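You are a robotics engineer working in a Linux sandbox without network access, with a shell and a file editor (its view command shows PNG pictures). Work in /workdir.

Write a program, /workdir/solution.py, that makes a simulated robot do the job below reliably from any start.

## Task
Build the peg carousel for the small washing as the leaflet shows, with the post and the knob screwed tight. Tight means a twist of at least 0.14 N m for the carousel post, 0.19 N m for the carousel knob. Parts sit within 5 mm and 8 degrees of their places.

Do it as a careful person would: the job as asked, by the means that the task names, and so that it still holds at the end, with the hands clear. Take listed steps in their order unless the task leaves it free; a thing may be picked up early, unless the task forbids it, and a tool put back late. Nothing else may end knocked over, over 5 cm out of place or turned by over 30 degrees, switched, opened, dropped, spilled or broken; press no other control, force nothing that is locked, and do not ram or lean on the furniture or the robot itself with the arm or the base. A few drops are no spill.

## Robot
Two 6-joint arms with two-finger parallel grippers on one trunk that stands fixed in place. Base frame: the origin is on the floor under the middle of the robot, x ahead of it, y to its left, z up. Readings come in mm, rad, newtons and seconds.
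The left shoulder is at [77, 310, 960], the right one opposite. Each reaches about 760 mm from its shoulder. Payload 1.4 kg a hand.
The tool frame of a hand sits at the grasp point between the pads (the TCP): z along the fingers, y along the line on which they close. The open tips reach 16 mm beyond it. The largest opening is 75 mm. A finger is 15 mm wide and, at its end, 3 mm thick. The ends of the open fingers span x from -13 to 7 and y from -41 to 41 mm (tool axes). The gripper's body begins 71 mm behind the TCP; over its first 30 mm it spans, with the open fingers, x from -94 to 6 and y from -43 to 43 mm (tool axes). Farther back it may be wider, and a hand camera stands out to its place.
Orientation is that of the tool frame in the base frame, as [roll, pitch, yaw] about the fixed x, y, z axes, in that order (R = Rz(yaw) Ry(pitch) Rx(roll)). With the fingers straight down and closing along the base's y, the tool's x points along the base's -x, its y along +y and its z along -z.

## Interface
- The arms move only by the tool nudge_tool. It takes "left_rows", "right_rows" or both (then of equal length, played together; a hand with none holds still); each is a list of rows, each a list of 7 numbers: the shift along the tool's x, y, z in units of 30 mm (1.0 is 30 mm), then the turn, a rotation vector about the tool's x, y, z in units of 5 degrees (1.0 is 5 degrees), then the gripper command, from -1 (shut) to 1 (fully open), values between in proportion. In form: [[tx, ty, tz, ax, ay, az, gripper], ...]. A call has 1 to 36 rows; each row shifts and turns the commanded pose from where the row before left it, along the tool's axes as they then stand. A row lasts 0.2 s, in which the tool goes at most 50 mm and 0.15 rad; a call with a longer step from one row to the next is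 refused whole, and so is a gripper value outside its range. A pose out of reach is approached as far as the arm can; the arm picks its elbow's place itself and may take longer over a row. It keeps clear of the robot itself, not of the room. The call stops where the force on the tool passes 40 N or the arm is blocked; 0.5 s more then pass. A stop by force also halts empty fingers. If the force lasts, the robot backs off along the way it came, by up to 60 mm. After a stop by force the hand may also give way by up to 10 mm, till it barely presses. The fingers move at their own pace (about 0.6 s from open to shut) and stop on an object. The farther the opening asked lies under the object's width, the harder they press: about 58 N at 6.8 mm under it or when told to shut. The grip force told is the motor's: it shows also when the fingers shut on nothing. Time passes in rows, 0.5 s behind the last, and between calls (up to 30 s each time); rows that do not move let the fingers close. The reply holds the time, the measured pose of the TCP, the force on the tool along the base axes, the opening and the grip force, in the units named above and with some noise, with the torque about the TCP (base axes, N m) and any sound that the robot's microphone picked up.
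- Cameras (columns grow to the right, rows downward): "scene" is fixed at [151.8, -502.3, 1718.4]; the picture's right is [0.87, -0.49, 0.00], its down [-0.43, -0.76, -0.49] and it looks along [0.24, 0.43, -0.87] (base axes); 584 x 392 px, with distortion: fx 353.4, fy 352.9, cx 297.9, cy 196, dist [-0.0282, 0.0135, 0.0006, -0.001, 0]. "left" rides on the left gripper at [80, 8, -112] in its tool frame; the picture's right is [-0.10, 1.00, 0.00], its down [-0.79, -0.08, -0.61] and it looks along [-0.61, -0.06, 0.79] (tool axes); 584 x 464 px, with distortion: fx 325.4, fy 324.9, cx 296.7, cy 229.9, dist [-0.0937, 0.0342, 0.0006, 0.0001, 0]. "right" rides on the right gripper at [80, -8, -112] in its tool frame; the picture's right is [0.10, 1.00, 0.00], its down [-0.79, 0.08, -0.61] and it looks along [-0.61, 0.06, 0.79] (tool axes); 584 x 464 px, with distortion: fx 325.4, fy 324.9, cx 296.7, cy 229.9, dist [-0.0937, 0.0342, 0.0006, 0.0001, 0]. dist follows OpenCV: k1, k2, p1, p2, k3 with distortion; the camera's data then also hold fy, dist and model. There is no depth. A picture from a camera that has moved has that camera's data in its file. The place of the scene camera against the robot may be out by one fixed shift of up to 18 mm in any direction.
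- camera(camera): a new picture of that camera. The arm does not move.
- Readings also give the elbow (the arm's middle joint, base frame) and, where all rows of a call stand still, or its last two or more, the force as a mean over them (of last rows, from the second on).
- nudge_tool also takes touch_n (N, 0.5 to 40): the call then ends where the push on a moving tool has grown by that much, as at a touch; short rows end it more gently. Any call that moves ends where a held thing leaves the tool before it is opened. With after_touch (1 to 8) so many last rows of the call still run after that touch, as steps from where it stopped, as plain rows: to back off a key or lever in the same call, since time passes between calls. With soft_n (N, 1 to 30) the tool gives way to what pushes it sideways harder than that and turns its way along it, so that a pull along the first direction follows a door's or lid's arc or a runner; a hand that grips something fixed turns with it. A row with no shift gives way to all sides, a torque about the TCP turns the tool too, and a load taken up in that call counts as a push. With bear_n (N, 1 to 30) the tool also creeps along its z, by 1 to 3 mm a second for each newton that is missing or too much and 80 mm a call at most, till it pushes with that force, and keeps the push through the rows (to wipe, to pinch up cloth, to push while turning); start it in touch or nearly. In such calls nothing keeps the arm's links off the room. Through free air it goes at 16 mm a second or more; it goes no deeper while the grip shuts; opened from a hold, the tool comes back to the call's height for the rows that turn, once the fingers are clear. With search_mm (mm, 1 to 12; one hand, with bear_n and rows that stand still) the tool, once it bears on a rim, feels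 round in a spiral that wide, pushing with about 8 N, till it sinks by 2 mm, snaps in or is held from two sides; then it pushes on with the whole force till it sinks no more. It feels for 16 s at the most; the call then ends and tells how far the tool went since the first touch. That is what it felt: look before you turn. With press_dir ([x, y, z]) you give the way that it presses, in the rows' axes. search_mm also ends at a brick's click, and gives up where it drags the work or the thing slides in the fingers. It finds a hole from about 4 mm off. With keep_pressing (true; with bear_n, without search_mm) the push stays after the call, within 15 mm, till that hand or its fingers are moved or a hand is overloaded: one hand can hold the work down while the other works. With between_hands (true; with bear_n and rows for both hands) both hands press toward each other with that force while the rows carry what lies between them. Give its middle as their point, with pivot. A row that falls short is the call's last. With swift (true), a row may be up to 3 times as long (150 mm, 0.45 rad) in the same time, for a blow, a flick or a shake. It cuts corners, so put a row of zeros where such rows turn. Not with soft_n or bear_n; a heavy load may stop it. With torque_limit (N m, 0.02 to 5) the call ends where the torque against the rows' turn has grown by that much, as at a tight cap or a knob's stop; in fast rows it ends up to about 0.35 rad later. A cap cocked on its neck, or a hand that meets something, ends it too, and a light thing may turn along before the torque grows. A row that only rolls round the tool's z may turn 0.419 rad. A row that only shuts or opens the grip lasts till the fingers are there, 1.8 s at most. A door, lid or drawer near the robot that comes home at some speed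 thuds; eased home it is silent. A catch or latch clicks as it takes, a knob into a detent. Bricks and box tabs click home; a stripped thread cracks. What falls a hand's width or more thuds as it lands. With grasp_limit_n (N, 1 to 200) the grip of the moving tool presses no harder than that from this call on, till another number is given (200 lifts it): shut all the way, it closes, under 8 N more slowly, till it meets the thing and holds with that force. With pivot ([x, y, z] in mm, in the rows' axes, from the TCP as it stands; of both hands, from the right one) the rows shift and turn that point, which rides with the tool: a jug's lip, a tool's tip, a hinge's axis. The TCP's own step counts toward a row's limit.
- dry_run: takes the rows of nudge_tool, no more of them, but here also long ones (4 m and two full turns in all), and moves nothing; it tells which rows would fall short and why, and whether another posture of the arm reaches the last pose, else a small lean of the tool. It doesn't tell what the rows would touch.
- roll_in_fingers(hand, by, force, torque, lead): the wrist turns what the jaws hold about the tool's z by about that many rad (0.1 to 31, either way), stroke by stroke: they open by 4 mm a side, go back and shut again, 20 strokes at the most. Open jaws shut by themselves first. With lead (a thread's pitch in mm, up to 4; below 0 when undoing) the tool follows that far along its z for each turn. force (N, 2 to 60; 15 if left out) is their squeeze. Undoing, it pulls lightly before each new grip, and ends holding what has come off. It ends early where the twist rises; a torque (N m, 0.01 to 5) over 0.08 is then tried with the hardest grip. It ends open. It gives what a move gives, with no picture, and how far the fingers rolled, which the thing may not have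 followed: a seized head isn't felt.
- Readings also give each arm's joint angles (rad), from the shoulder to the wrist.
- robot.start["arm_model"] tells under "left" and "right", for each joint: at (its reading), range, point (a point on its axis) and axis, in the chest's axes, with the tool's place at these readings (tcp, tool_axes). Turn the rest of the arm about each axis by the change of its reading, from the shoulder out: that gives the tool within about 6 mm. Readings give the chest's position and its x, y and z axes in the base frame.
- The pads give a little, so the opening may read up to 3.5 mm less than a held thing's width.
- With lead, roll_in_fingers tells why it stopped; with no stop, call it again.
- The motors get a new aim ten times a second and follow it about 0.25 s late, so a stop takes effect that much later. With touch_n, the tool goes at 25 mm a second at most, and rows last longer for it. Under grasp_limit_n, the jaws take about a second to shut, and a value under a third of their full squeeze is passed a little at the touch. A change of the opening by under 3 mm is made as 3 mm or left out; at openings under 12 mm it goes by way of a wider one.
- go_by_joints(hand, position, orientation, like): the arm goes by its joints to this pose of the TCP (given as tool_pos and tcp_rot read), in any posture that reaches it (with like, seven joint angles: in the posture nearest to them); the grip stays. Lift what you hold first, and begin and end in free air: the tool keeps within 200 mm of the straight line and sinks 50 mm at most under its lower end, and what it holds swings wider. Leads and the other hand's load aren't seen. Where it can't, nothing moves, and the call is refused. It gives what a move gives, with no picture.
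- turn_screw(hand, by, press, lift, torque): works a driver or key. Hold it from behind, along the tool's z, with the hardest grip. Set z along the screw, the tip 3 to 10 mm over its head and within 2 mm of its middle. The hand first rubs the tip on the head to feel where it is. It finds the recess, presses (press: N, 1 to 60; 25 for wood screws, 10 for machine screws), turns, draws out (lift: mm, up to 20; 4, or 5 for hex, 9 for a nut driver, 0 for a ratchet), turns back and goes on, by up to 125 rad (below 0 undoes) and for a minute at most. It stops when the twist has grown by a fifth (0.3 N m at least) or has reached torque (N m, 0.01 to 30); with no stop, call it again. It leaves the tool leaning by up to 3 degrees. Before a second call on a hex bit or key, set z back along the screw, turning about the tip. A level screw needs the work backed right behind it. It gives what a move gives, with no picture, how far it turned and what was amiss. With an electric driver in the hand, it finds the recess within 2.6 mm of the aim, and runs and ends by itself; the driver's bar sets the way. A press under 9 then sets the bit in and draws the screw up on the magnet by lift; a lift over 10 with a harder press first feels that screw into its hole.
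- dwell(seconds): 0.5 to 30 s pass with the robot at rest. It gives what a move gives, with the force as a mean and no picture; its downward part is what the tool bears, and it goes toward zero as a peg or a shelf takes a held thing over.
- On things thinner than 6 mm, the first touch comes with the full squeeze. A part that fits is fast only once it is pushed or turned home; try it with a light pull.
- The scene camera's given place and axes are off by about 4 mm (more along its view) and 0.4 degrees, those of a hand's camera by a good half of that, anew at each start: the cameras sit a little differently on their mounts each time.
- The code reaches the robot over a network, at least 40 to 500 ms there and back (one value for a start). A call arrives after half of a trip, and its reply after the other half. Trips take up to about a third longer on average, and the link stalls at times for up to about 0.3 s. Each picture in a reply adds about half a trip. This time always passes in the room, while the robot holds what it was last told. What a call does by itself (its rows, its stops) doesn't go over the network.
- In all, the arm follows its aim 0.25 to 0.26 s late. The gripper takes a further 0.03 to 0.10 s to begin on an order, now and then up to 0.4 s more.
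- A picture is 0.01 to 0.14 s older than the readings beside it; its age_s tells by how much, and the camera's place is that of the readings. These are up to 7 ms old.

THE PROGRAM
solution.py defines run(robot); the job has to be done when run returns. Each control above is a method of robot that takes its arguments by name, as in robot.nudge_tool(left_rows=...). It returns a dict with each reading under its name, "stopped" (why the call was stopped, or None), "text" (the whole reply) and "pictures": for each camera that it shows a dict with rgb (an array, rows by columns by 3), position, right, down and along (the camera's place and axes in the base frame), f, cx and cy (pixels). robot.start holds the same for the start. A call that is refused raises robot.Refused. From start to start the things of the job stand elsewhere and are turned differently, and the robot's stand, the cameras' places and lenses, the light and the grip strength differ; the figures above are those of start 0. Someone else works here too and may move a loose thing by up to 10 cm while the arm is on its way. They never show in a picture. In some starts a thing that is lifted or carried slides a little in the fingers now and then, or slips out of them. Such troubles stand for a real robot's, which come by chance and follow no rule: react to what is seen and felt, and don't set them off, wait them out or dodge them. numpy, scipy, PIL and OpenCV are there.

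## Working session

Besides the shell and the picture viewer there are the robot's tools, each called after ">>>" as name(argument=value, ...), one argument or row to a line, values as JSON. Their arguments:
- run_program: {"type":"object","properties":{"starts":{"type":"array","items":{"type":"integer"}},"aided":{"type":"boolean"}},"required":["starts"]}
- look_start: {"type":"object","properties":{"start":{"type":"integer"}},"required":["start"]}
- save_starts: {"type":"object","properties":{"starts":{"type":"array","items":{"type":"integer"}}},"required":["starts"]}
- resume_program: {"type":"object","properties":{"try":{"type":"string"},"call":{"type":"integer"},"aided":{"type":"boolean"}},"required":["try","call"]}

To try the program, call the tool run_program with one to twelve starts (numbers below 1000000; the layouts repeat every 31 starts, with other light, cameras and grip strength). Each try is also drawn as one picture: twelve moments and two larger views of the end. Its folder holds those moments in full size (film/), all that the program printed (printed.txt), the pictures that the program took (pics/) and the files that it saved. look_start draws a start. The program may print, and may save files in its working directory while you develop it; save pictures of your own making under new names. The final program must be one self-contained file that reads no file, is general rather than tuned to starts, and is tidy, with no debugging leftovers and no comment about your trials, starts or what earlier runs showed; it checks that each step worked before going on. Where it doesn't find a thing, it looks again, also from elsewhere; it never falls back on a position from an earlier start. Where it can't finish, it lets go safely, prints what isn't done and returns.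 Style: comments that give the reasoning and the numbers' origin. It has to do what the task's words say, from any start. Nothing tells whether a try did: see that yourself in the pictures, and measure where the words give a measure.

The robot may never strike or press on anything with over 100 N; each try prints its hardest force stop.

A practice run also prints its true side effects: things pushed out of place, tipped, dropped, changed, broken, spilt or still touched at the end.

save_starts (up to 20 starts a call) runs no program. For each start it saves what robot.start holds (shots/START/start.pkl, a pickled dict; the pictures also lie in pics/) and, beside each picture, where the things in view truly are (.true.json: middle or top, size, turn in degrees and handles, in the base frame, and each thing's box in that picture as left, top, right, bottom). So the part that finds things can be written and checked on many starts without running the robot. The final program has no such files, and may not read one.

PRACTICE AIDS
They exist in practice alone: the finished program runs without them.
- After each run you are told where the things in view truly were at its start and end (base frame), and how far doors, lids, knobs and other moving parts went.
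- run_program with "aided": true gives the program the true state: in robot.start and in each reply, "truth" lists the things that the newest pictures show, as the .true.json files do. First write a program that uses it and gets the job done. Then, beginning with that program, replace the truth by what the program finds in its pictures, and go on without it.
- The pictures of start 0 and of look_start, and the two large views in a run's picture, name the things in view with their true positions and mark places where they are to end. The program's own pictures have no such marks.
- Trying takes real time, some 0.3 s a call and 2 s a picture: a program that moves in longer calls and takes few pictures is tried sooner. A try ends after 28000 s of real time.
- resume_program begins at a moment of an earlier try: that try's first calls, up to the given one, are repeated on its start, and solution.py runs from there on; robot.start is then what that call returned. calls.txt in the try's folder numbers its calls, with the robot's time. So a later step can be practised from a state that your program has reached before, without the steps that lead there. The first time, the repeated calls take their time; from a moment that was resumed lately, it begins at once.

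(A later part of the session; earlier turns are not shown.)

View /workdir/v/a.png

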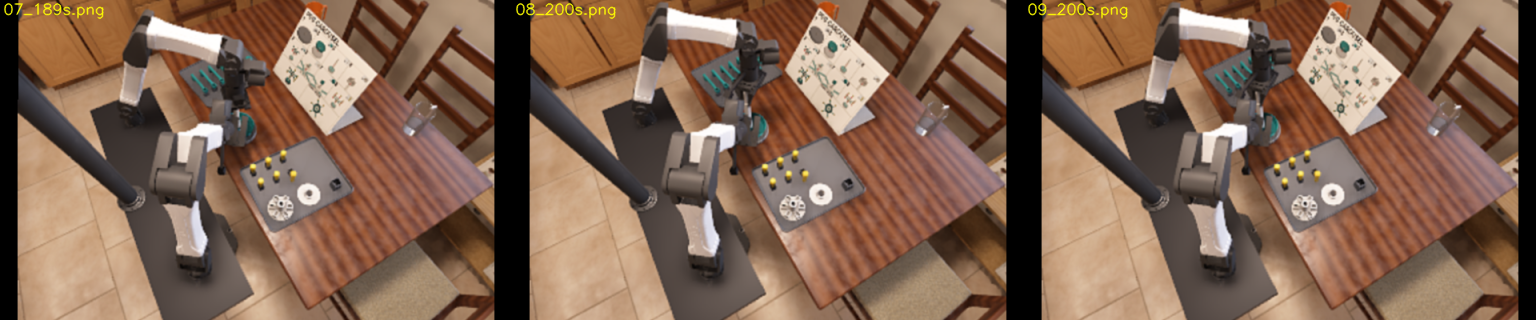

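```bash
cd /workdir/dev; wc -l src/*.py *.py; cat src/a_geometry.py
```

```text
   194 src/a_geometry.py
   237 src/b_shapes.py
   223 src/c_picture.py
   234 src/d_world.py
   243 src/e_hands.py
   181 src/f_moves.py
     3 build.py
    35 bundle.py
    54 bundle2.py
    36 dl.py
     8 ed.py
    24 errfit.py
    42 ex.py
    13 fing.py
    30 fing2.py
    20 fitgeo.py
    46 geo.py
    56 hz.py
    43 kin.py
    15 ov.py
  1312 prog.py
    15 sheet.py
     8 t1.py
    22 t2.py
    13 t3.py
    15 util.py
   156 vis.py
  3278 total
"""Builds the peg carousel in the leaflet's order: dish, post, hub, arms, clamp disc, knob, pegs.

The fits leave 0.5 to 0.8 mm a side, while the hands lie some millimetres and degrees from where
they are read. So the edges of the parts' known shapes are fitted to every picture of the hand
cameras, and one Kalman filter holds the places of all parts together with the errors of both arms.
Lengths are in mm; angles are in degrees where a name or a comment doesn't say rad.
"""
import itertools

import cv2
import numpy as np
from scipy.sparse.csgraph import dijkstra
from scipy.spatial import ConvexHull
from scipy.spatial.distance import cdist
from scipy.spatial.transform import Rotation


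class Trouble(Exception):
    """A step did not work out."""


class NoWay(Trouble):
    """A pose can't be reached by a clear way; nothing has moved."""


# ------------------------------------------------------------------------------------- poses

UP = np.array([0.0, 0.0, 1.0])
DEG = np.pi / 180


def rot(v):
    return cv2.Rodrigues(np.array(v, float))[0]


def rotvec(R):
    return Rotation.from_matrix(R).as_rotvec()


def pose(R=np.eye(3), p=(0, 0, 0)):
    T = np.eye(4)
    T[:3, :3], T[:3, 3] = R, p
    return T


def at(x=0, y=0, z=0, yaw=0):
    return pose(rot(UP * yaw * DEG), (x, y, z))


def turn(x=0, y=0, z=0):
    return pose(rot(np.array([x, y, z]) * DEG))


def inv(T):
    return pose(T[:3, :3].T, -T[:3, :3].T @ T[:3, 3])


def apply(T, points):
    return np.asarray(points, float) @ T[:3, :3].T + T[:3, 3]


def moved(T, shift):
    return pose(T[:3, :3], T[:3, 3] + shift)


def raised(T, height):
    return moved(T, UP * height)


def from_step(d):
    """The pose of a step: three mm and a rotation vector in rad."""
    return pose(rot(d[3:]), d[:3])


def to_step(T):
    return np.r_[T[:3, 3], rotvec(T[:3, :3])]


def skew(v):
    return np.array([[0, -v[2], v[1]], [v[2], 0, -v[0]], [-v[1], v[0], 0]])


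def adjoint(T):
    """Turns a small step in the frame T into the same step in the frame around it."""
    A = np.zeros((6, 6))
    A[:3, :3] = A[3:, 3:] = T[:3, :3]
    A[:3, 3:] = skew(T[:3, 3]) @ T[:3, :3]
    return A


def spread(mm, degrees):
    """The covariance of a step, from its standard deviations along and about the three axes."""
    return np.diag(np.r_[np.ones(3) * mm, np.ones(3) * DEG * degrees] ** 2)


def wrap(angle, period=360):
    return (angle + period / 2) % period - period / 2


def bearing(v):
    return np.arctan2(v[1], v[0]) / DEG


def yaw_of(T):
    return bearing(T[:3, 0])


def tilt_of(T):
    return np.arccos(np.clip(T[2, 2], -1, 1)) / DEG


def apart(A, B):
    """The level distance of two poses."""
    return float(np.hypot(*(A[:2, 3] - B[:2, 3])))


def upright(T):
    return at(*T[:3, 3], yaw_of(T))


def pointing(heading, pitch=0, lean=0):
    """A tool that points down with its camera looking along heading, pitched ahead and leant aside."""
    return turn(z=heading) @ turn(y=-pitch) @ turn(x=lean) @ pose(np.diag([-1.0, 1, -1]))


def between(A, B, mm=30, degrees=6):
    """The poses on the straight way from A to B, without A."""
    shift, spin = B[:3, 3] - A[:3, 3], rotvec(A[:3, :3].T @ B[:3, :3])
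    n = int(max(1, np.ceil(np.linalg.norm(shift) / mm), np.ceil(np.linalg.norm(spin) / DEG / degrees)))
    return [pose(A[:3, :3] @ rot(spin * i / n), A[:3, 3] + shift * i / n) for i in range(1, n + 1)]


# -------------------------------------------------------------------------------- kinematics
# The lengths and ranges are those of robot.start["arm_model"], the same for both arms. The joints
# are counted here as heading, shoulder, elbow, wrist pitch, wrist yaw and roll, in rad.

BASES = {"left": np.array([60.0, 300, 960]), "right": np.array([60.0, -300, 960])}
SHOULDER_OUT, UPPER_ARM, FOREARM, WRIST_LINK, ELBOW_ZERO = 20.0, 264.0, 252.24, 74.0, 0.2401
WRIST_TO_TCP = np.array([44.0, 0, 166.3])
JOINT_LOW = np.array([-2.5, -1.52, 0.49, -1.52, -1.52, -2.04])  # the elbow is not driven straighter than 0.49
JOINT_HIGH = np.array([2.5, 2.04, 3.03, 1.52, 1.52, 2.04])


def joints_for(side, T):
    """The joint angles for a tool pose; the elbow comes out straight where it is out of reach."""
    R = T[:3, :3]
    wrist = T[:3, 3] - R @ WRIST_TO_TCP - BASES[side]
    heading = np.arctan2(wrist[1], wrist[0])
    c, s = np.cos(heading), np.sin(heading)
    out, left = np.array([c, s, 0]), np.array([-s, c, 0])
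    link = np.arctan2(R[:, 2] @ out, R[2, 2]) % (2 * np.pi)
    r = wrist @ out - SHOULDER_OUT - WRIST_LINK * np.sin(link)
    z = wrist[2] - WRIST_LINK * np.cos(link)
    bend = np.arccos(max(-1, min(1, (r * r + z * z - UPPER_ARM ** 2 - FOREARM ** 2) / (2 * UPPER_ARM * FOREARM))))
    shoulder = np.arctan2(r, z) - np.arctan2(FOREARM * np.sin(bend), UPPER_ARM + FOREARM * np.cos(bend))
    yaw_axis = np.cos(link) * out - np.sin(link) * UP
    return np.array([heading, shoulder, bend + ELBOW_ZERO, link - shoulder - bend - ELBOW_ZERO,
                     np.arcsin(max(-1, min(1, R[:, 2] @ left))), np.arctan2(R[:, 1] @ yaw_axis, R[:, 0] @ yaw_axis)])


def chain(side, q):
    """The tool pose, a point on each joint's axis and the axes."""
    c, s = np.cos(q[0]), np.sin(q[0])
    out, left = np.array([c, s, 0]), np.array([-s, c, 0])
    link = q[1] + q[2] + q[3]

    def along(angle):
        return np.sin(angle) * out + np.cos(angle) * UP

    shoulder = BASES[side] + SHOULDER_OUT * out
    elbow = shoulder + UPPER_ARM * along(q[1])
    pitch = elbow + FOREARM * along(q[1] + q[2] - ELBOW_ZERO)
    wrist = pitch + WRIST_LINK * along(link)
    yaw_axis = along(link + np.pi / 2)
    z = np.cos(q[4]) * along(link) + np.sin(q[4]) * left
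    y = np.cos(q[4]) * left - np.sin(q[4]) * along(link)
    c, s = np.cos(q[5]), np.sin(q[5])
    R = np.array([c * yaw_axis - s * y, c * y + s * yaw_axis, z]).T
    return (pose(R, wrist + R @ WRIST_TO_TCP), np.array([BASES[side], shoulder, elbow, pitch, wrist, wrist]),
            np.array([UP, left, left, left, -yaw_axis, -z]))


def joint_room(q):
    """How far (rad) the joint nearest to its end is from it; below 0 the pose can't be reached."""
    return float(min((q - JOINT_LOW).min(), (JOINT_HIGH - q).min()))


def weight_torques(T, points, axes):
    """The joints' torques (N m) from rough link masses (kg); the filter scales them to the sag."""
    centres = np.array([(points[1] + points[2]) / 2, (points[2] + points[3]) / 2, (points[3] + points[4]) / 2,
                        points[4], apply(T, (-35, 0, -85))])
    carried = np.triu(np.ones((6, 6)))[:, 1:] * [1.2, 1.0, 0.45, 0.35, 0.7]
    lever = carried @ centres - carried.sum(1)[:, None] * points
    return 9.81e-3 * (lever[:, 0] * axes[:, 1] - lever[:, 1] * axes[:, 0])
```

```bash
cd /workdir/dev; cat src/b_shapes.py src/c_picture.py
```

```text
# ------------------------------------------------------------------------------------ shapes

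class Shape:
    """A rigid body of boxes and turned profiles, with the edges that a camera sees of it."""

    def __init__(self, colour=None, spacing=2.5):
        self.colour, self.spacing = colour, spacing
        self.points, self.tangents = np.zeros((0, 3)), np.zeros((0, 3))
        self.corners = np.zeros((0, 3))  # they enclose the body
        self.core = np.zeros((0, 3))  # points within it, which show its colour from any side
        self.boxes, self.hulls, self.cones = [], [], np.zeros((0, 4))

    def line(self, a, b, T=np.eye(4)):
        a, b = apply(T, [a, b])
        length = np.linalg.norm(b - a)
        n = max(2, round(length / self.spacing))
        end = min(1.2 / length, 0.3)  # corners are blurred, so the samples keep away from them
        t = end + (1 - 2 * end) * (np.arange(n) + 0.5) / n
        self.points = np.r_[self.points, a + t[:, None] * (b - a)]
        self.tangents = np.r_[self.tangents, np.tile((b - a) / length, (n, 1))]
        return self

    def rect(self, x0, x1, width, z, T=np.eye(4), sides=range(4)):
        c = [(x0, -width / 2, z), (x1, -width / 2, z), (x1, width / 2, z), (x0, width / 2, z)]
        for i in sides:
            self.line(c[i], c[(i + 1) % 4], T)
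        return self

    def uprights(self, xs, width, z0, z1, T=np.eye(4)):
        for x, y in itertools.product(xs, (-width / 2, width / 2)):
            self.line((x, y, z0), (x, y, z1), T)
        return self

    def hull(self, corners, margin=0.0):
        planes = np.unique(ConvexHull(corners).equations.round(6), axis=0)
        self.hulls.append(np.c_[planes[:, :3], margin - planes[:, 3]])
        corners = np.array(corners, float)
        self.corners = np.r_[self.corners, corners + 2 * margin * np.sign(corners - corners.mean(0))]
        return self

    def box(self, x0, x1, y0, y1, z0, z1, T=np.eye(4)):
        half = np.array([x1 - x0, y1 - y0, z1 - z0]) / 2
        self.boxes.append((inv(T @ at(x0 + half[0], y0 + half[1], z0 + half[2])), half))
        normals = np.r_[np.eye(3), -np.eye(3)] @ T[:3, :3].T
        self.hulls.append(np.c_[normals, np.array([x1, y1, z1, -x0, -y0, -z0]) + normals @ T[:3, 3]])
        self.corners = np.r_[self.corners, apply(T, list(itertools.product((x0, x1), (y0, y1), (z0, z1))))]
        return self

    def socket(self, T, length, width, wall, z0, z1, lower_edges=True):
        """Four walls round a hole of that length and width."""
        a, b = length / 2, width / 2
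        for s in (-1, 1):
            self.box(*sorted((s * a, s * (a + wall))), -b - wall, b + wall, z0, z1, T)
            self.box(-a, a, *sorted((s * b, s * (b + wall))), z0, z1, T)
        self.rect(-a, a, width, z1, T)
        for z in (z1, z0) if lower_edges else (z1,):
            self.rect(-a - wall, a + wall, width + 2 * wall, z, T)
        return self.uprights((-a - wall, a + wall), width + 2 * wall, z0, z1, T)

    def turned(self, profile, faint=()):
        """A body of revolution from (radius, height) corners; faint ones give no edge."""
        for i, (r, z) in enumerate(profile):
            if r > 0 and i not in faint:
                a = np.linspace(0, 2 * np.pi, max(8, round(2 * np.pi * r / self.spacing)), endpoint=False)
                self.points = np.r_[self.points, np.c_[r * np.cos(a), r * np.sin(a), z + 0 * a]]
                self.tangents = np.r_[self.tangents, np.c_[-np.sin(a), np.cos(a), 0 * a]]
            a = np.arange(8) * np.pi / 4
            self.corners = np.r_[self.corners, np.c_[1.09 * r * np.cos(a), 1.09 * r * np.sin(a), z + 0 * a]]
        self.cones = np.r_[self.cones, np.c_[profile[:-1], profile[1:]]]
        return self

    def cored(self, *segments):
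        """Adds core points along lines, or round circles given as (radius, height)."""
        for s in segments:
            if np.ndim(s) == 1:
                a = np.linspace(0, 2 * np.pi, 24, endpoint=False)
                self.core = np.r_[self.core, np.c_[s[0] * np.cos(a), s[0] * np.sin(a), s[1] + 0 * a]]
            else:
                self.core = np.r_[self.core, np.linspace(s[0], s[1], 2 + int(np.linalg.norm(np.subtract(*s)) / 4))]
        return self

    def finished(self):
        """Notes the body's bounds, and a skin of points about 6 mm apart that stands for it when carried."""
        self.low, self.high = self.corners.min(0), self.corners.max(0)
        points = np.concatenate([self.edges(np.array(eye))[0] for eye in ((900, 0, 0), (0, 900, 0))])
        self.skin = points[np.unique(np.floor(points / 6), axis=0, return_index=True)[1]]
        return self

    def edges(self, eye):
        """Points and tangents of all edges, with the outline of round sides as seen from eye."""
        points, tangents = [self.points], [self.tangents]
        distance, direction = max(np.hypot(eye[0], eye[1]), 1e-6), np.arctan2(eye[1], eye[0])
        for r0, z0, r1, z1 in self.cones[self.cones[:, 3] - self.cones[:, 1] > 2.5]:
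            k = (r1 - r0) / (z1 - z0)
            c = (r0 + k * (eye[2] - z0)) / distance
            if abs(c) < 1:
                n = max(2, round((z1 - z0) / self.spacing))
                z = z0 + (z1 - z0) * (np.arange(n) + 0.5) / n
                r = r0 + k * (z - z0)
                for a in direction + np.array([-1, 1]) * np.arccos(c):
                    points.append(np.c_[r * np.cos(a), r * np.sin(a), z])
                    tangents.append(np.tile(np.array([k * np.cos(a), k * np.sin(a), 1]) / np.hypot(k, 1), (n, 1)))
        return np.concatenate(points), np.concatenate(tangents)

    def hides(self, eye, points, slack=0.6):
        """Which points the body hides from eye; a point within slack of its surface stays seen."""
        ray = points - eye
        length = np.linalg.norm(ray, axis=1)
        ray, end = ray / length[:, None], length - slack
        hidden = np.zeros(len(points), bool)
        with np.errstate(all="ignore"):
            for planes in self.hulls:
                rate = ray @ planes[:, :3].T
                t = (planes[:, 3] - 0.03 - planes[:, :3] @ eye) / rate
                entry, leave = np.where(rate < 0, t, 0).max(1), np.where(rate >= 0, t, 1e9).min(1)
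                hidden |= (entry < leave) & (entry < end)
            for r0, z0, r1, z1 in self.cones:
                if z0 == z1:
                    t = (z0 - eye[2]) / ray[:, 2]
                    r = np.hypot(eye[0] + t * ray[:, 0], eye[1] + t * ray[:, 1])
                    hidden |= (t > 0) & (t < end) & (r > min(r0, r1)) & (r < max(r0, r1))
                    continue
                k = (r1 - r0) / (z1 - z0)
                r = r0 + k * (eye[2] - z0)
                a = ray[:, 0] ** 2 + ray[:, 1] ** 2 - (k * ray[:, 2]) ** 2
                b = ray[:, :2] @ eye[:2] - r * k * ray[:, 2]
                root = np.sqrt(b * b - a * (eye[0] ** 2 + eye[1] ** 2 - r * r))
                for t in ((-b - root) / a, (-b + root) / a):
                    z = eye[2] + t * ray[:, 2]
                    hidden |= (t > 0) & (t < end) & (z > min(z0, z1)) & (z < max(z0, z1))
        return hidden

    def distance(self, points):
        """How far each point is from the body; 0 within it."""
        d = np.full(len(points), 1e9)
        for T, half in self.boxes:
            d = np.minimum(d, np.linalg.norm(np.maximum(np.abs(apply(T, points)) - half, 0), axis=1))
        if len(self.cones):
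            p = np.c_[np.hypot(points[:, 0], points[:, 1]), points[:, 2]][:, None] - self.cones[:, :2]
            side = self.cones[:, 2:] - self.cones[:, :2]
            t = np.clip((p * side).sum(2) / (side * side).sum(1), 0, 1)
            with np.errstate(all="ignore"):
                s = p[..., 1] / side[:, 1]
                inside = ((s >= 0) & (s < 1) & (s * side[:, 0] > p[..., 0])).sum(1) % 2 == 1
            d = np.minimum(d, np.where(inside, 0, np.linalg.norm(p - t[..., None] * side, axis=2).min(1)))
        return d


# The kit's measures, taken from close pictures of its parts. Each part's origin is under its middle.
TABLE_Z, TRAY_Z = 755.0, 761.0
SOCKETS = [at(yaw=60 * k) @ at(31) for k in range(6)]  # on the hub
TENON_X, EYE_X = -55.5, 52.8  # along an arm
PEG_HOLDERS = [at(x, y) for y in (-124.2, -62.2, -0.2) for x in (-95, -33)]  # from their tray's middle
POST_HOLDER = at(85, 116)
ARM_RESTS = [at(6, y) for y in range(-134, 87, 44)]


def make_shapes():
    foot = Shape(None, 3.5).turned(
        [(0, 0), (75, 0), (75, 16), (71, 20), (8.5, 20), (8.5, 23.7), (3.1, 23.7), (3.1, 32), (0, 32)], faint=(1,))
    dish = Shape("teal", 3.5).turned([(10, 0), (56, 0), (66, 22), (62.9, 22), (53.9, 3.9), (10, 3.9), (10, 0)], (6,))
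    post = Shape("white").turned([(0, 0), (11, 0), (11, 150), (7, 150), (7, 199), (5, 202), (3, 202), (3, 210), (0, 210)],
                                 faint=(5, 6, 7))
    hub = Shape("white").turned([(7.5, 0), (44, 0), (44, 4), (12, 4), (12, 47.8), (7.5, 47.8), (7.5, 0)], (0, 3, 6))
    for T in SOCKETS:
        hub.socket(T, 16.1, 11.1, 2.65, 4, 25.9, lower_edges=False)
    arm = Shape("teal").box(-63, -48.5, -4.85, 4.85, 0, 34).box(-63, 42.5, -4.85, 4.85, 22.6, 34)
    arm.socket(at(EYE_X), 14.6, 11.6, 2.95, 20.4, 34).rect(-63, 42.5, 9.7, 34, sides=(0, 2, 3))
    arm.rect(-48.5, 42.5, 9.7, 22.6, sides=(0, 2)).rect(-63, -48.5, 9.7, 0)
    arm.uprights([-63], 9.7, 0, 34).uprights([-48.5], 9.7, 0, 22.6)
    disc = Shape("white").turned([(12.7, 0), (41, 0), (41, 3), (18, 3), (18, 13.8), (12.7, 13.8), (12.7, 0)], (6,))
    knob = Shape("teal", 2).turned([(0, 0), (17, 0), (17, 17), (12.1, 21.7), (0, 21.7)])
    peg = Shape("yellow", 2).turned([(0, 50), (10.5, 50), (10.5, 61), (8, 64), (0, 64)], faint=(2,))
    peg.box(-6.5, 6.5, -4.9, 4.9, 0, 50).uprights((-6.5, 6.5), 9.8, 0, 32).rect(-6.5, 6.5, 9.8, 0)
    peg_tray, arm_tray = Shape(None, 3), Shape(None, 3)
    for tray in (peg_tray, arm_tray):
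        for s in (-1, 1):
            tray.box(*sorted((s * 127, s * 134)), -169, 169, -6, 10).box(-134, 134, *sorted((s * 162, s * 169)), -6, 10)
        tray.box(-134, 134, -169, 169, -6, -1)
    for T in PEG_HOLDERS:
        peg_tray.socket(T, 15.2, 11.8, 2.7, 0, 23.8)
    peg_tray.socket(POST_HOLDER, 24.1, 24.1, 2.55, 0, 40)
    for T in ARM_RESTS:
        T = T @ at(EYE_X)
        arm_tray.box(-10, 10, -9.8, 9.8, 0, 20.4, T).rect(-10, 10, 19.6, 20.4, T).uprights((-10, 10), 19.6, 0, 20, T)
    kit = {"foot": foot, "dish": dish.cored((30, 2), (48, 2)), "post": post.cored([(0, 0, 10), (0, 0, 195)]),
           "hub": hub.cored((10, 44), (18, 2)), "arm": arm.cored([(-55, 0, 28), (40, 0, 28)], [(-55, 0, 5), (-55, 0, 20)]),
           "disc": disc.cored((30, 2)), "knob": knob.cored((8, 13)), "peg": peg.cored((4, 57), [(0, 0, 4), (0, 0, 20)]),
           "peg tray": peg_tray, "arm tray": arm_tray}
    return {kind: shape.finished() for kind, shape in kit.items()}


SHAPES = make_shapes()

# A finger's cross-sections as the cameras show them: z, x from, x to and thickness, in tool axes.
FINGER = [(16, -7, 6, 3.5), (0, -20, 6.5, 6), (-12, -32, 7, 7.8), (-30, -55, 7.6, 14), (-47, -100, 8.2, 20.5),
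          (-64, -102, 10, 26)]


def hand_outline(opening):
    """The gripper, a little enlarged, as that which hides things from its own camera."""
    hand = Shape().box(-100, 13, -opening / 2 - 31, opening / 2 + 31, -135, -60)
    for s, (a, b) in itertools.product((-1, 1), zip(FINGER, FINGER[1:])):
        hand.hull([(x, s * (opening / 2 + y), z) for z, x0, x1, thick in (a, b) for x in (x0, x1) for y in (0, thick)], 1.2)
    return hand


def finger_edges(opening):
    """The fingers' straight edges; where they show tells how the camera sits on the hand."""
    fingers = Shape(None, 2.2)
    for s in (-1, 1):
        for a, b in (((6, 3.5, 14), (6.3, 7.3, -9)), ((7.1, 9.05, -17), (8.1, 20.4, -47)), ((6, 0, 15.7), (6, 3, 15.7)),
                     ((-9.7, 0.4, 12), (-29.9, 1.5, -8)), ((5.4, 0.4, 12), (8.3, 1.5, -40))):
            fingers.line(*[(x, s * (opening / 2 + y), z) for x, y, z in (a, b)])
    return fingers


def hand_balls(opening):
    """Balls (x, y, z, radius) that cover the fingers, the gripper's body and the camera on its stalk."""
    balls = []
    table = np.array(FINGER)[::-1]
    for z in (16, 12, 8, 4, 0, -5, -10, -16, -23, -30, -38, -47, -56, -64):
        x0, x1, thick = (np.interp(z, table[:, 0], table[:, k]) for k in (1, 2, 3))
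        for x, y, s in itertools.product(np.linspace(x0, x1, 2 + int((x1 - x0) / (6 - z / 7))), (0, thick), (-1, 1)):
            balls.append((x, s * (opening / 2 + y), z, 0))
    balls = [(x, y, z, max(0, -z / 12)) for x, y, z, _ in balls]  # farther from the tips, more room is left
    balls += [(x, y, z, 15) for x in range(-84, 1, 21) for y in (-33, -11, 11, 33) for z in (-72, -90)]
    balls += [(-44, 0, z, 38) for z in (-105, -135, -165)] + [(x, 0, -114, 15) for x in (-5, 10, 25, 40, 55)]
    return np.array(balls + [(84, 0, -117, 29)])


def link_balls(points, axes):
    """Balls that cover the forearm and the wrist with its yaw motor, in the base frame."""
    forearm = [(*p, 45) for p in np.linspace(points[2], points[3], 6)]
    return np.array(forearm + [(*(points[4] + axes[4] * out), 36) for out in (45, 72)])


# ---------------------------------------------------------------------------------- pictures

class Picture:
    """A picture with its lens model and the measures of edges and colours that the fits need."""
    BINS, PAD = 12, 64

    def __init__(self, data):
        self.rgb = data["rgb"]
        self.focal, self.centre = np.array([data["f"], data["fy"]]), np.array([data["cx"], data["cy"]])
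        self.dist = np.array(data["dist"], float)
        u, _, v = np.linalg.svd(np.array([data["right"], data["down"], data["along"]], float).T)
        self.given = pose(u @ v, data["position"])
        self.pose = self.given
        self.smooth = cv2.GaussianBlur(self.rgb.astype(np.float32), (0, 0), 0.6)
        self.maps = {}

    def pixels(self, X):
        """Where points of the camera's frame show."""
        n = X[..., :2] / np.maximum(X[..., 2:], 1e-3)
        x, y = n[..., 0], n[..., 1]
        r = np.minimum(x * x + y * y, 3)
        k1, k2, p1, p2 = self.dist[:4]
        g = 1 + k1 * r + k2 * r * r
        return self.centre + self.focal * np.stack(
            [x * g + 2 * p1 * x * y + p2 * (r + 2 * x * x), y * g + p1 * (r + 2 * y * y) + 2 * p2 * x * y], -1)

    def project(self, points):
        return self.pixels(apply(inv(self.pose), points))

    def on_level(self, pixels, z):
        """Where the rays through these pixels meet the height z."""
        K = np.array([[self.focal[0], 0, self.centre[0]], [0, self.focal[1], self.centre[1]], [0, 0, 1]])
        n = cv2.undistortPoints(np.array(pixels, float).reshape(-1, 1, 2), K, self.dist).reshape(-1, 2)
        rays = np.c_[n, np.ones(len(n))] @ self.pose[:3, :3].T
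        return self.pose[:3, 3] + rays * ((z - self.pose[2, 3]) / np.minimum(rays[:, 2], -1e-3))[:, None]

    def shows(self, u, margin=4):
        return ((u > margin) & (u < np.array(self.rgb.shape[1::-1]) - 1 - margin)).all(-1)

    @staticmethod
    def sample(image, u):
        u = np.clip(u, -10, 2000).astype(np.float32)
        if u.ndim == 2:
            return Picture.sample(image, u[:, None])[:, 0]
        return cv2.remap(image, u[..., 0], u[..., 1], cv2.INTER_LINEAR, borderMode=cv2.BORDER_REPLICATE)

    def edge_pixels(self, X, tangents):
        """For edge points: the pixel, the normal there, and the pixels that 1 mm of the edge takes up."""
        u = self.pixels(X)
        t = (self.pixels(X + 0.1 * tangents) - u) * 10
        length = np.maximum(np.linalg.norm(t, axis=-1), 1e-9)
        return u, np.stack([-t[..., 1], t[..., 0]], -1) / length[..., None], length

    def pixel_rates(self, X):
        """How the pixels of points move for each mm along the camera's axes."""
        u = self.pixels(X)
        return np.stack([self.pixels(X + 0.01 * e) - u for e in np.eye(3)], -1) * 100

    def find_edges(self, u, normals, reach):
        """The offset along its normal of the likeliest edge near each pixel, and its contrast."""
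        k = int(2 * reach) + 3
        d = np.arange(-k, k + 1) * 0.5
        grid, along = u[:, None] + d[None, :, None] * normals[:, None], normals[:, None, ::-1] * [1, -1]
        colour = sum(self.sample(self.smooth, grid + s * along) for s in (-1, 0, 1)) / 3
        g, d = np.linalg.norm(colour[:, 2:] - colour[:, :-2], axis=2), d[1:-1]
        peak = (g[:, 1:-1] >= g[:, :-2]) & (g[:, 1:-1] > g[:, 2:])
        merit = peak * np.minimum(g[:, 1:-1], 25) * np.exp(-0.5 * (d[1:-1] / (0.6 * reach)) ** 2)
        i, j = np.arange(len(u)), merit.argmax(1) + 1
        a, b, c = g[i, j - 1], g[i, j], g[i, j + 1]
        return d[j] + 0.25 * np.clip((a - c) / np.minimum(a - 2 * b + c, -1e-6), -1, 1), b * (merit.max(1) > 0)

    def edge_maps(self):
        """For each of 12 directions, how much each pixel (padded) looks like an edge with that normal."""
        if "edges" not in self.maps:
            image = cv2.GaussianBlur(self.smooth, (0, 0), 0.9)
            gx, gy = cv2.Sobel(image, -1, 1, 0) / 8, cv2.Sobel(image, -1, 0, 1) / 8
            xx, yy, xy = (gx * gx).sum(2), (gy * gy).sum(2), (gx * gy).sum(2)
            g, angle = np.sqrt(xx + yy), 0.5 * np.arctan2(2 * xy, xx - yy)
            maps = [g / (g + 6) * np.square(np.square(np.square(np.cos(angle - np.float32(np.pi * k / self.BINS)))))
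                    for k in range(self.BINS)]
            self.maps["edges"] = np.stack([np.pad(m, self.PAD) for m in maps])
        return self.maps["edges"]

    def bins(self, normals):
        return np.round(np.arctan2(normals[..., 1], normals[..., 0]) / np.pi * self.BINS).astype(int) % self.BINS

    def shift_scores(self, u, normals, reach):
        """How well these edge pixels match the picture for each shift of up to reach pixels."""
        maps, scores = self.edge_maps(), np.zeros((2 * reach + 1,) * 2, np.float32)
        near = self.shows(u, reach + 1 - self.PAD)
        for k, (x, y) in zip(self.bins(normals[near]), np.round(u[near]).astype(int) + self.PAD):
            scores += maps[k, y - reach:y + reach + 1, x - reach:x + reach + 1]
        return scores / len(u)

    def colour_map(self, colour):
        """0 to 1 for each pixel. The bounds part teal and yellow from the brown wood and the grey trays."""
        if colour not in self.maps:
            r, g, b = cv2.split(self.smooth + 4)
            if colour == "teal":
                level = np.minimum((g - r) / g - 0.10, (b - r) / g - 0.04) * 12
            elif colour == "yellow":
                level = np.minimum((g - b) / g - 0.33, g / r - 0.66) * 12
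            else:
                level = np.minimum(np.minimum(b, g) / r - 0.6, r / g - 0.85) * 12 * (g > 70)
            self.maps[colour] = np.clip(level, 0, 1)
        return self.maps[colour]


def unhidden(X, bodies):
    """The indices of the points X (camera frame) that none of the bodies (shape, pose there) hides."""
    keep = np.arange(len(X))
    for shape, T in bodies:
        corners = apply(T, shape.corners)
        if not len(keep) or not len(corners) or corners[:, 2].max() < 0:
            continue
        near = np.arange(len(keep))
        if corners[:, 2].min() > 5:
            box, x = corners[:, :2] / corners[:, 2:], X[keep, :2] / X[keep, 2:]
            near = np.flatnonzero((x > box.min(0)).all(1) & (x < box.max(0)).all(1))
        if len(near):
            back = inv(T)
            keep = np.delete(keep, near[shape.hides(back[:3, 3], apply(back, X[keep[near]]))])
    return keep


def seen_edges(picture, shape, T, others):
    """The edge points and tangents (in its own frame) that show of a shape at T in the camera's frame."""
    points, tangents = shape.edges(inv(T)[:3, 3])
    X = apply(T, points)
    u, _, length = picture.edge_pixels(X, tangents @ T[:3, :3].T)
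    keep = np.flatnonzero((X[:, 2] > 20) & picture.shows(u) & (length * X[:, 2] > 0.25 * picture.focal[0]))
    keep = keep[unhidden(X[keep], [(shape, T)] + others)]
    return points[keep], tangents[keep]


def colour_share(picture, shape, T, others):
    """The share of a shape's unhidden core that shows its colour; 1 where that can't be told."""
    X = apply(T, shape.core)
    X = X[(X[:, 2] > 20) & picture.shows(picture.pixels(X))]
    X = X[unhidden(X, others)]
    return float(picture.sample(picture.colour_map(shape.colour), picture.pixels(X)).mean()) if len(X) > 3 else 1.0


class Fit:
    """The pose of a shape against the camera that best joins its edges with a guess and its covariance.

    step is the change from the guess, in the shape's axes. info and pull are the edges' own normal
    equations for that step, and quality is the share of the edges that were found where they belong.
    """
    EDGE_SIGMA = 0.7  # px; an edge point scatters by 0.3 px, but neighbours err alike

    def __init__(self, picture, shape, guess, cov, others):
        self.picture, self.shape, self.guess, self.others = picture, shape, guess, others
        self.root = np.linalg.cholesky(cov + spread(1e-3, 1e-3))
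        self.step, self.quality, self.colour = np.zeros(6), 0.0, 0.0
        self.points, self.tangents = seen_edges(picture, shape, guess, others)
        self.count = len(self.points)
        if self.count < 12:
            return
        trials = [self.refine(step, reaches) for step, reaches in self.starts()]
        self.step = max(trials, key=lambda t: t[0] - 0.002 * np.sum(np.linalg.solve(self.root, t[1]) ** 2))[1]
        self.points, self.tangents = seen_edges(picture, shape, self.pose(), others)
        self.count = len(self.points)
        if self.count >= 12:
            self.quality, self.step, self.info, self.pull = self.refine(self.step, (2, 1.5))
            self.colour = colour_share(picture, shape, self.pose(), others)

    def pose(self, step=None):
        return self.guess @ from_step(self.step if step is None else step)

    def rates(self, T, points):
        """How the pixels of points move with a step of the shape: n by 2 by 6."""
        J = self.picture.pixel_rates(apply(T, points)) @ T[:3, :3]
        return np.concatenate([J, np.cross(points[:, None], J)], 2)

    def starts(self):
        """Steps to refine from: a search over shifts in the picture and over the largest other motions."""
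        every = slice(None, None, 1 + len(self.points) // 150)
        points, tangents = self.points[every], self.tangents[every]
        G = self.rates(self.guess, points) @ self.root
        shift = G.mean(0)
        rest = (G - shift).reshape(-1, 6)
        sizes, modes = np.linalg.eigh(rest.T @ rest / len(points))
        sizes = np.sqrt(np.maximum(sizes, 0))
        shift_cov = shift @ shift.T + 0.25 * np.eye(2)
        reach = int(min(3.5 * np.sqrt(np.linalg.eigvalsh(shift_cov)[1]) + 1, 45))
        if reach < 4 and sizes[-1] < 0.8:
            return [(np.zeros(6), (3, 2))]
        grids = [np.linspace(-2, 2, 1 + 2 * min(int(size * 0.8), most)) if size > 1.25 else [0]
                 for size, most in zip(sizes[:-4:-1], (4, 2, 1))]
        offsets = np.stack(np.meshgrid(*[np.arange(-reach, reach + 1)] * 2), -1)
        found = []
        for weights in itertools.product(*grids):
            z = modes[:, :-4:-1] @ weights
            z -= shift.T @ np.linalg.solve(shift_cov, shift @ z)
            T = self.pose(self.root @ z)
            u, normals, _ = self.picture.edge_pixels(apply(T, points), tangents @ T[:3, :3].T)
            scores = self.picture.shift_scores(u, normals, reach)
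            scores -= 0.003 * (((offsets @ np.linalg.inv(shift_cov)) * offsets).sum(-1) + z @ z)
            best = np.unravel_index(scores.argmax(), scores.shape)
            found.append((scores[best], self.root @ (z + shift.T @ np.linalg.solve(shift_cov, offsets[best]))))
        found.sort(key=lambda f: -f[0])
        return [(step, (4, 3, 3, 2, 2) if sizes[-1] > 1 else (3, 2, 2)) for _, step in found[:3]]

    def refine(self, step, reaches):
        for reach in reaches:
            T = self.pose(step)
            u, normals, length = self.picture.edge_pixels(apply(T, self.points), self.tangents @ T[:3, :3].T)
            offset, contrast = self.picture.find_edges(u, normals, reach)
            J = np.einsum("nk,nkj->nj", normals, self.rates(T, self.points))
            J[:, :3] = J[:, :3] @ rot(step[3:]).T
            room = np.minimum(length * self.shape.spacing / 3, 1)  # samples closer than 3 px tell the same
            trust = room * np.clip((contrast - 2) / 14, 0, 1) * self.picture.shows(u) / self.EDGE_SIGMA ** 2
            target, miss = offset + J @ step, offset
            for _ in range(3):
                weight = trust / (1 + (3 * miss / reach) ** 2) ** 2
                info, pull = J.T @ (J * weight[:, None]), J.T @ (weight * target)
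                step = self.root @ np.linalg.solve(np.eye(6) + self.root.T @ info @ self.root, self.root.T @ pull)
                miss = target - J @ step
        quality = np.sum(room * np.clip((contrast - 2) / 6, 0, 1) * np.exp(-miss ** 2)) / room.sum()
        return float(quality), step, info, pull
```

```bash
cd /workdir/dev; cat src/d_world.py
```

```text
# -------------------------------------------------------------------------------- the filter

class Thing:
    """A part or a tray. T is its pose in the base frame, or in the tool frame of the hand that holds it."""

    def __init__(self, kind, T, index):
        self.kind, self.shape, self.T, self.index = kind, SHAPES[kind], T, index
        self.holder = None
        self.fitted = False  # it is on the carousel
        self.sight = None  # what the newest picture showed of it: True, False (it isn't there) or None


class World:
    """An error-state Kalman filter over the poses of all things and the errors of both arms.

    An arm's errors are: an offset of each joint, a shift of its base, the sag of each joint under the
    arm's weight, the seat of its camera, some play in each joint that fades as the arm moves on, and
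    the noise of the newest reading.
    """
    OFFSET, SHIFT, SAG, SEAT, PLAY, NOISE = (slice(*s) for s in itertools.pairwise((0, 6, 9, 15, 21, 27, 33)))
    PLAY_SIGMA = np.array([0.1, 0.1, 0.12, 0.15, 0.2, 0.25]) * DEG
    NOISE_SIGMA = np.r_[[0.3] * 3, [0.06 * DEG] * 3]
    # The task gives 2 to 6 degrees at the hand (mostly from the wrist), and 2 mm and 0.25 degrees for a camera.
    PRIOR = np.r_[np.array([0.7, 1, 1.3, 3, 2.5, 2.5]) * DEG, [9] * 3, 1e-5, 0.003, 0.003, 0.01, 0.01, 0.01,
                  [2.2] * 3, [0.25 * DEG] * 3, PLAY_SIGMA, NOISE_SIGMA]

    def __init__(self, mounts, joints):
        self.mounts, self.joints = mounts, dict(joints)
        self.index = {side: np.arange(33) + 33 * k for k, side in enumerate(BASES)}
        self.errors = {side: np.zeros(33) for side in BASES}
        self.cov = np.diag(np.tile(self.PRIOR, 2) ** 2)
        self.things = []

    # The arms

    def fading(self, side, q):
        return np.exp(-np.abs(q - self.joints[side]).sum() / 0.8)

    def bent(self, side, q, torques):
        e = self.errors[side]
        return e[self.OFFSET] + e[self.SAG] * torques + e[self.PLAY] * self.fading(side, q)

    def true_chain(self, side, q):
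        """chain() as the arm truly stands when its joints read q."""
        T, points, axes = chain(side, q + self.bent(side, q, weight_torques(*chain(side, q))))
        shift = self.errors[side][self.SHIFT]
        return moved(T, shift), points + shift, axes

    def tool(self, side):
        return self.true_chain(side, self.joints[side])[0] @ from_step(self.errors[side][self.NOISE])

    def joints_for(self, side, T):
        """What the joints have to read for the tool to be truly at T."""
        true = joints_for(side, moved(T, -self.errors[side][self.SHIFT]))
        torques = weight_torques(*chain(side, true))
        return true - self.bent(side, true - self.bent(side, true, torques), torques)

    def rough_joints(self, side, T):
        e = self.errors[side]
        return joints_for(side, moved(T, -e[self.SHIFT])) - e[self.OFFSET]

    def joint_room(self, side, q):
        """The commands end at the joints' read range, and the stops are where the joints truly are."""
        return min(joint_room(q), joint_room(q + self.errors[side][self.OFFSET] * [0, 0, 0, 1, 1, 1]))

    def follow(self, side, q):
        """Takes a new reading of the joints."""
        for part, keep, sigma in ((self.PLAY, self.fading(side, q), self.PLAY_SIGMA), (self.NOISE, 0, self.NOISE_SIGMA)):
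            index = self.index[side][part]
            self.errors[side][part] *= keep
            self.cov[index] *= keep
            self.cov[:, index] *= keep
            self.cov[index, index] += (1 - keep ** 2) * sigma ** 2
        self.joints[side] = q

    def tool_rates(self, side):
        """The step of the tool, in its own axes, for a change of the state."""
        q = self.joints[side]
        T, points, axes = self.true_chain(side, q)
        back = T[:3, :3].T
        J = np.r_[back @ np.cross(axes, T[:3, 3] - points).T, back @ axes.T]
        rates = np.zeros((6, len(self.cov)))
        rates[:, self.index[side]] = np.c_[J, np.r_[back, np.zeros((3, 3))], J * weight_torques(*chain(side, q)),
                                           np.zeros((6, 6)), J, np.eye(6)]
        return rates

    def mount(self, side):
        return self.mounts[side] @ from_step(self.errors[side][self.SEAT])

    # The things

    def all(self, kind, **state):
        return [t for t in self.things if t.kind == kind and all(getattr(t, k) == v for k, v in state.items())]

    def one(self, kind):
        return next(iter(self.all(kind)), None)

    def place(self, thing):
        return self.tool(thing.holder) @ thing.T if thing.holder else thing.T

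    def unit(self, index):
        return np.eye(len(self.cov))[index]

    def place_rates(self, thing):
        rates = self.unit(thing.index)
        return rates + adjoint(inv(thing.T)) @ self.tool_rates(thing.holder) if thing.holder else rates

    def redefine(self, thing, T, rates, noise, holder=None):
        """Gives a thing a new pose whose error is rates times the state's error, plus noise."""
        row = rates @ self.cov
        own = row @ rates.T + noise
        self.cov[thing.index], self.cov[:, thing.index] = row, row.T
        self.cov[np.ix_(thing.index, thing.index)] = own
        thing.T, thing.holder = T, holder

    def add(self, kind, T, noise):
        thing = Thing(kind, T, np.arange(6) + len(self.cov))
        self.cov = np.pad(self.cov, (0, 6))
        self.things.append(thing)
        self.reset(thing, T, noise)
        return thing

    def reset(self, thing, T, noise):
        self.redefine(thing, T, np.zeros((6, len(self.cov))), noise)

    def seat(self, thing, parent, T, noise):
        """The thing now lies at T in its parent's frame."""
        self.redefine(thing, self.place(parent) @ T, adjoint(inv(T)) @ self.place_rates(parent), noise)

    def take(self, thing, side, noise):
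        T = inv(self.tool(side)) @ self.place(thing)
        self.redefine(thing, T, self.place_rates(thing) - adjoint(inv(T)) @ self.tool_rates(side), noise, side)

    def leave(self, thing, noise):
        self.redefine(thing, self.place(thing), self.place_rates(thing), noise)

    def loosen(self, things, noise, frame=None, motion=np.eye(4)):
        """The things have moved as one body, by a motion with that noise, both in the given frame."""
        frame = things[0].T if frame is None else frame
        rates = np.zeros((len(self.cov), 6))
        for thing in things:
            thing.T = frame @ motion @ inv(frame) @ thing.T
            rates[thing.index] = adjoint(inv(thing.T) @ frame)
        self.cov += rates @ noise @ rates.T

    def update(self, rates, info, pull):
        """Takes in a measurement of rates times the state, given by its normal equations."""
        across = self.cov @ rates.T
        gain = across @ np.linalg.inv(np.eye(len(info)) + info @ rates @ across)
        change = gain @ pull
        self.cov -= gain @ info @ across.T
        self.cov = (self.cov + self.cov.T) / 2
        for side in BASES:
            self.errors[side] += change[self.index[side]]
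        for thing in self.things:
            thing.T = thing.T @ from_step(change[thing.index])

    def measure(self, rates, values, sigmas):
        info = np.diag(1 / np.square(np.ones(len(rates)) * sigmas))
        self.update(np.array(rates), info, info @ values)

    # Pictures

    def in_camera(self, side, thing):
        """A thing's pose in a hand camera's frame and its rates; the tool frame itself for no thing."""
        mount = self.mount(side)
        if thing is None:
            T, rates = inv(mount), np.zeros((6, len(self.cov)))
        elif thing.holder == side:
            T, rates = inv(mount) @ thing.T, self.unit(thing.index)
        else:
            T = inv(self.tool(side) @ mount) @ self.place(thing)
            rates = self.place_rates(thing) - adjoint(inv(mount @ T)) @ self.tool_rates(side)
        return T, rates - adjoint(inv(T)) @ self.unit(self.index[side][self.SEAT])

    def bodies(self, side, openings, but=None):
        """All that may hide something from a hand's camera, with the poses in that camera's frame."""
        back = inv(self.tool(side) @ self.mount(side))
        return ([(cached(hand_outline, round(openings[s])), back @ self.tool(s)) for s in BASES]
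                + [(t.shape, back @ self.place(t)) for t in self.things if t is not but])

    def fit(self, picture, side, thing, others, extra=0, shape=None):
        T, rates = self.in_camera(side, thing)
        fit = Fit(picture, shape or thing.shape, T, rates @ self.cov @ rates.T + extra, others)
        fit.state_rates = rates
        return fit

    def see(self, picture, side, openings, focus=()):
        """Fits what a hand camera's picture shows, the largest first, as that narrows the search for the rest."""
        for thing in self.things:
            thing.sight = None
            if thing.holder:
                self.loosen([thing], spread(0.1, 0.15), thing.T @ inv(thing.T))
        if openings[side] > 40:
            fit = self.fit(picture, side, None, [], shape=finger_edges(openings[side]))
            if fit.quality > 0.55:
                self.accept(fit)
        sizes = {}
        for thing in self.things:
            T = self.in_camera(side, thing)[0]
            points = seen_edges(picture, thing.shape, T, self.bodies(side, openings, thing))[0]
            if len(points) >= 12:
                sizes[thing] = np.sum(thing.shape.spacing / apply(T, points)[:, 2])
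        order = sorted(sizes, key=sizes.get, reverse=True)
        for thing in order[:8] + [t for t in order[8:] if t in focus or t.holder]:
            fit = self.fit(picture, side, thing, self.bodies(side, openings, thing))
            if fit.count >= 12:
                thing.sight = fit.quality > 0.55
                if thing.sight:
                    self.accept(fit)
        picture.pose = self.tool(side) @ self.mount(side)

    def accept(self, fit):
        """Takes in a fit, but with no more weight than the shapes' own accuracy of about 0.15 mm deserves."""
        centre = fit.points.mean(0)
        size = 2 * np.sqrt(((fit.points - centre) ** 2).sum(1).mean())
        ray = centre - inv(fit.guess)[:3, 3]
        floor = spread(0.08, 0.15 / size / DEG)
        floor[:3, :3] += np.outer(ray, ray) * (0.15 / size) ** 2
        A = adjoint(at(*centre))
        damping = np.linalg.inv(np.eye(6) + fit.info @ A @ floor @ A.T)
        self.update(fit.state_rates, damping @ fit.info, damping @ fit.pull)


CACHE = {}


def cached(function, *arguments):
    key = (function, arguments)
    if key not in CACHE:
        CACHE[key] = function(*arguments)
    return CACHE[key]
```

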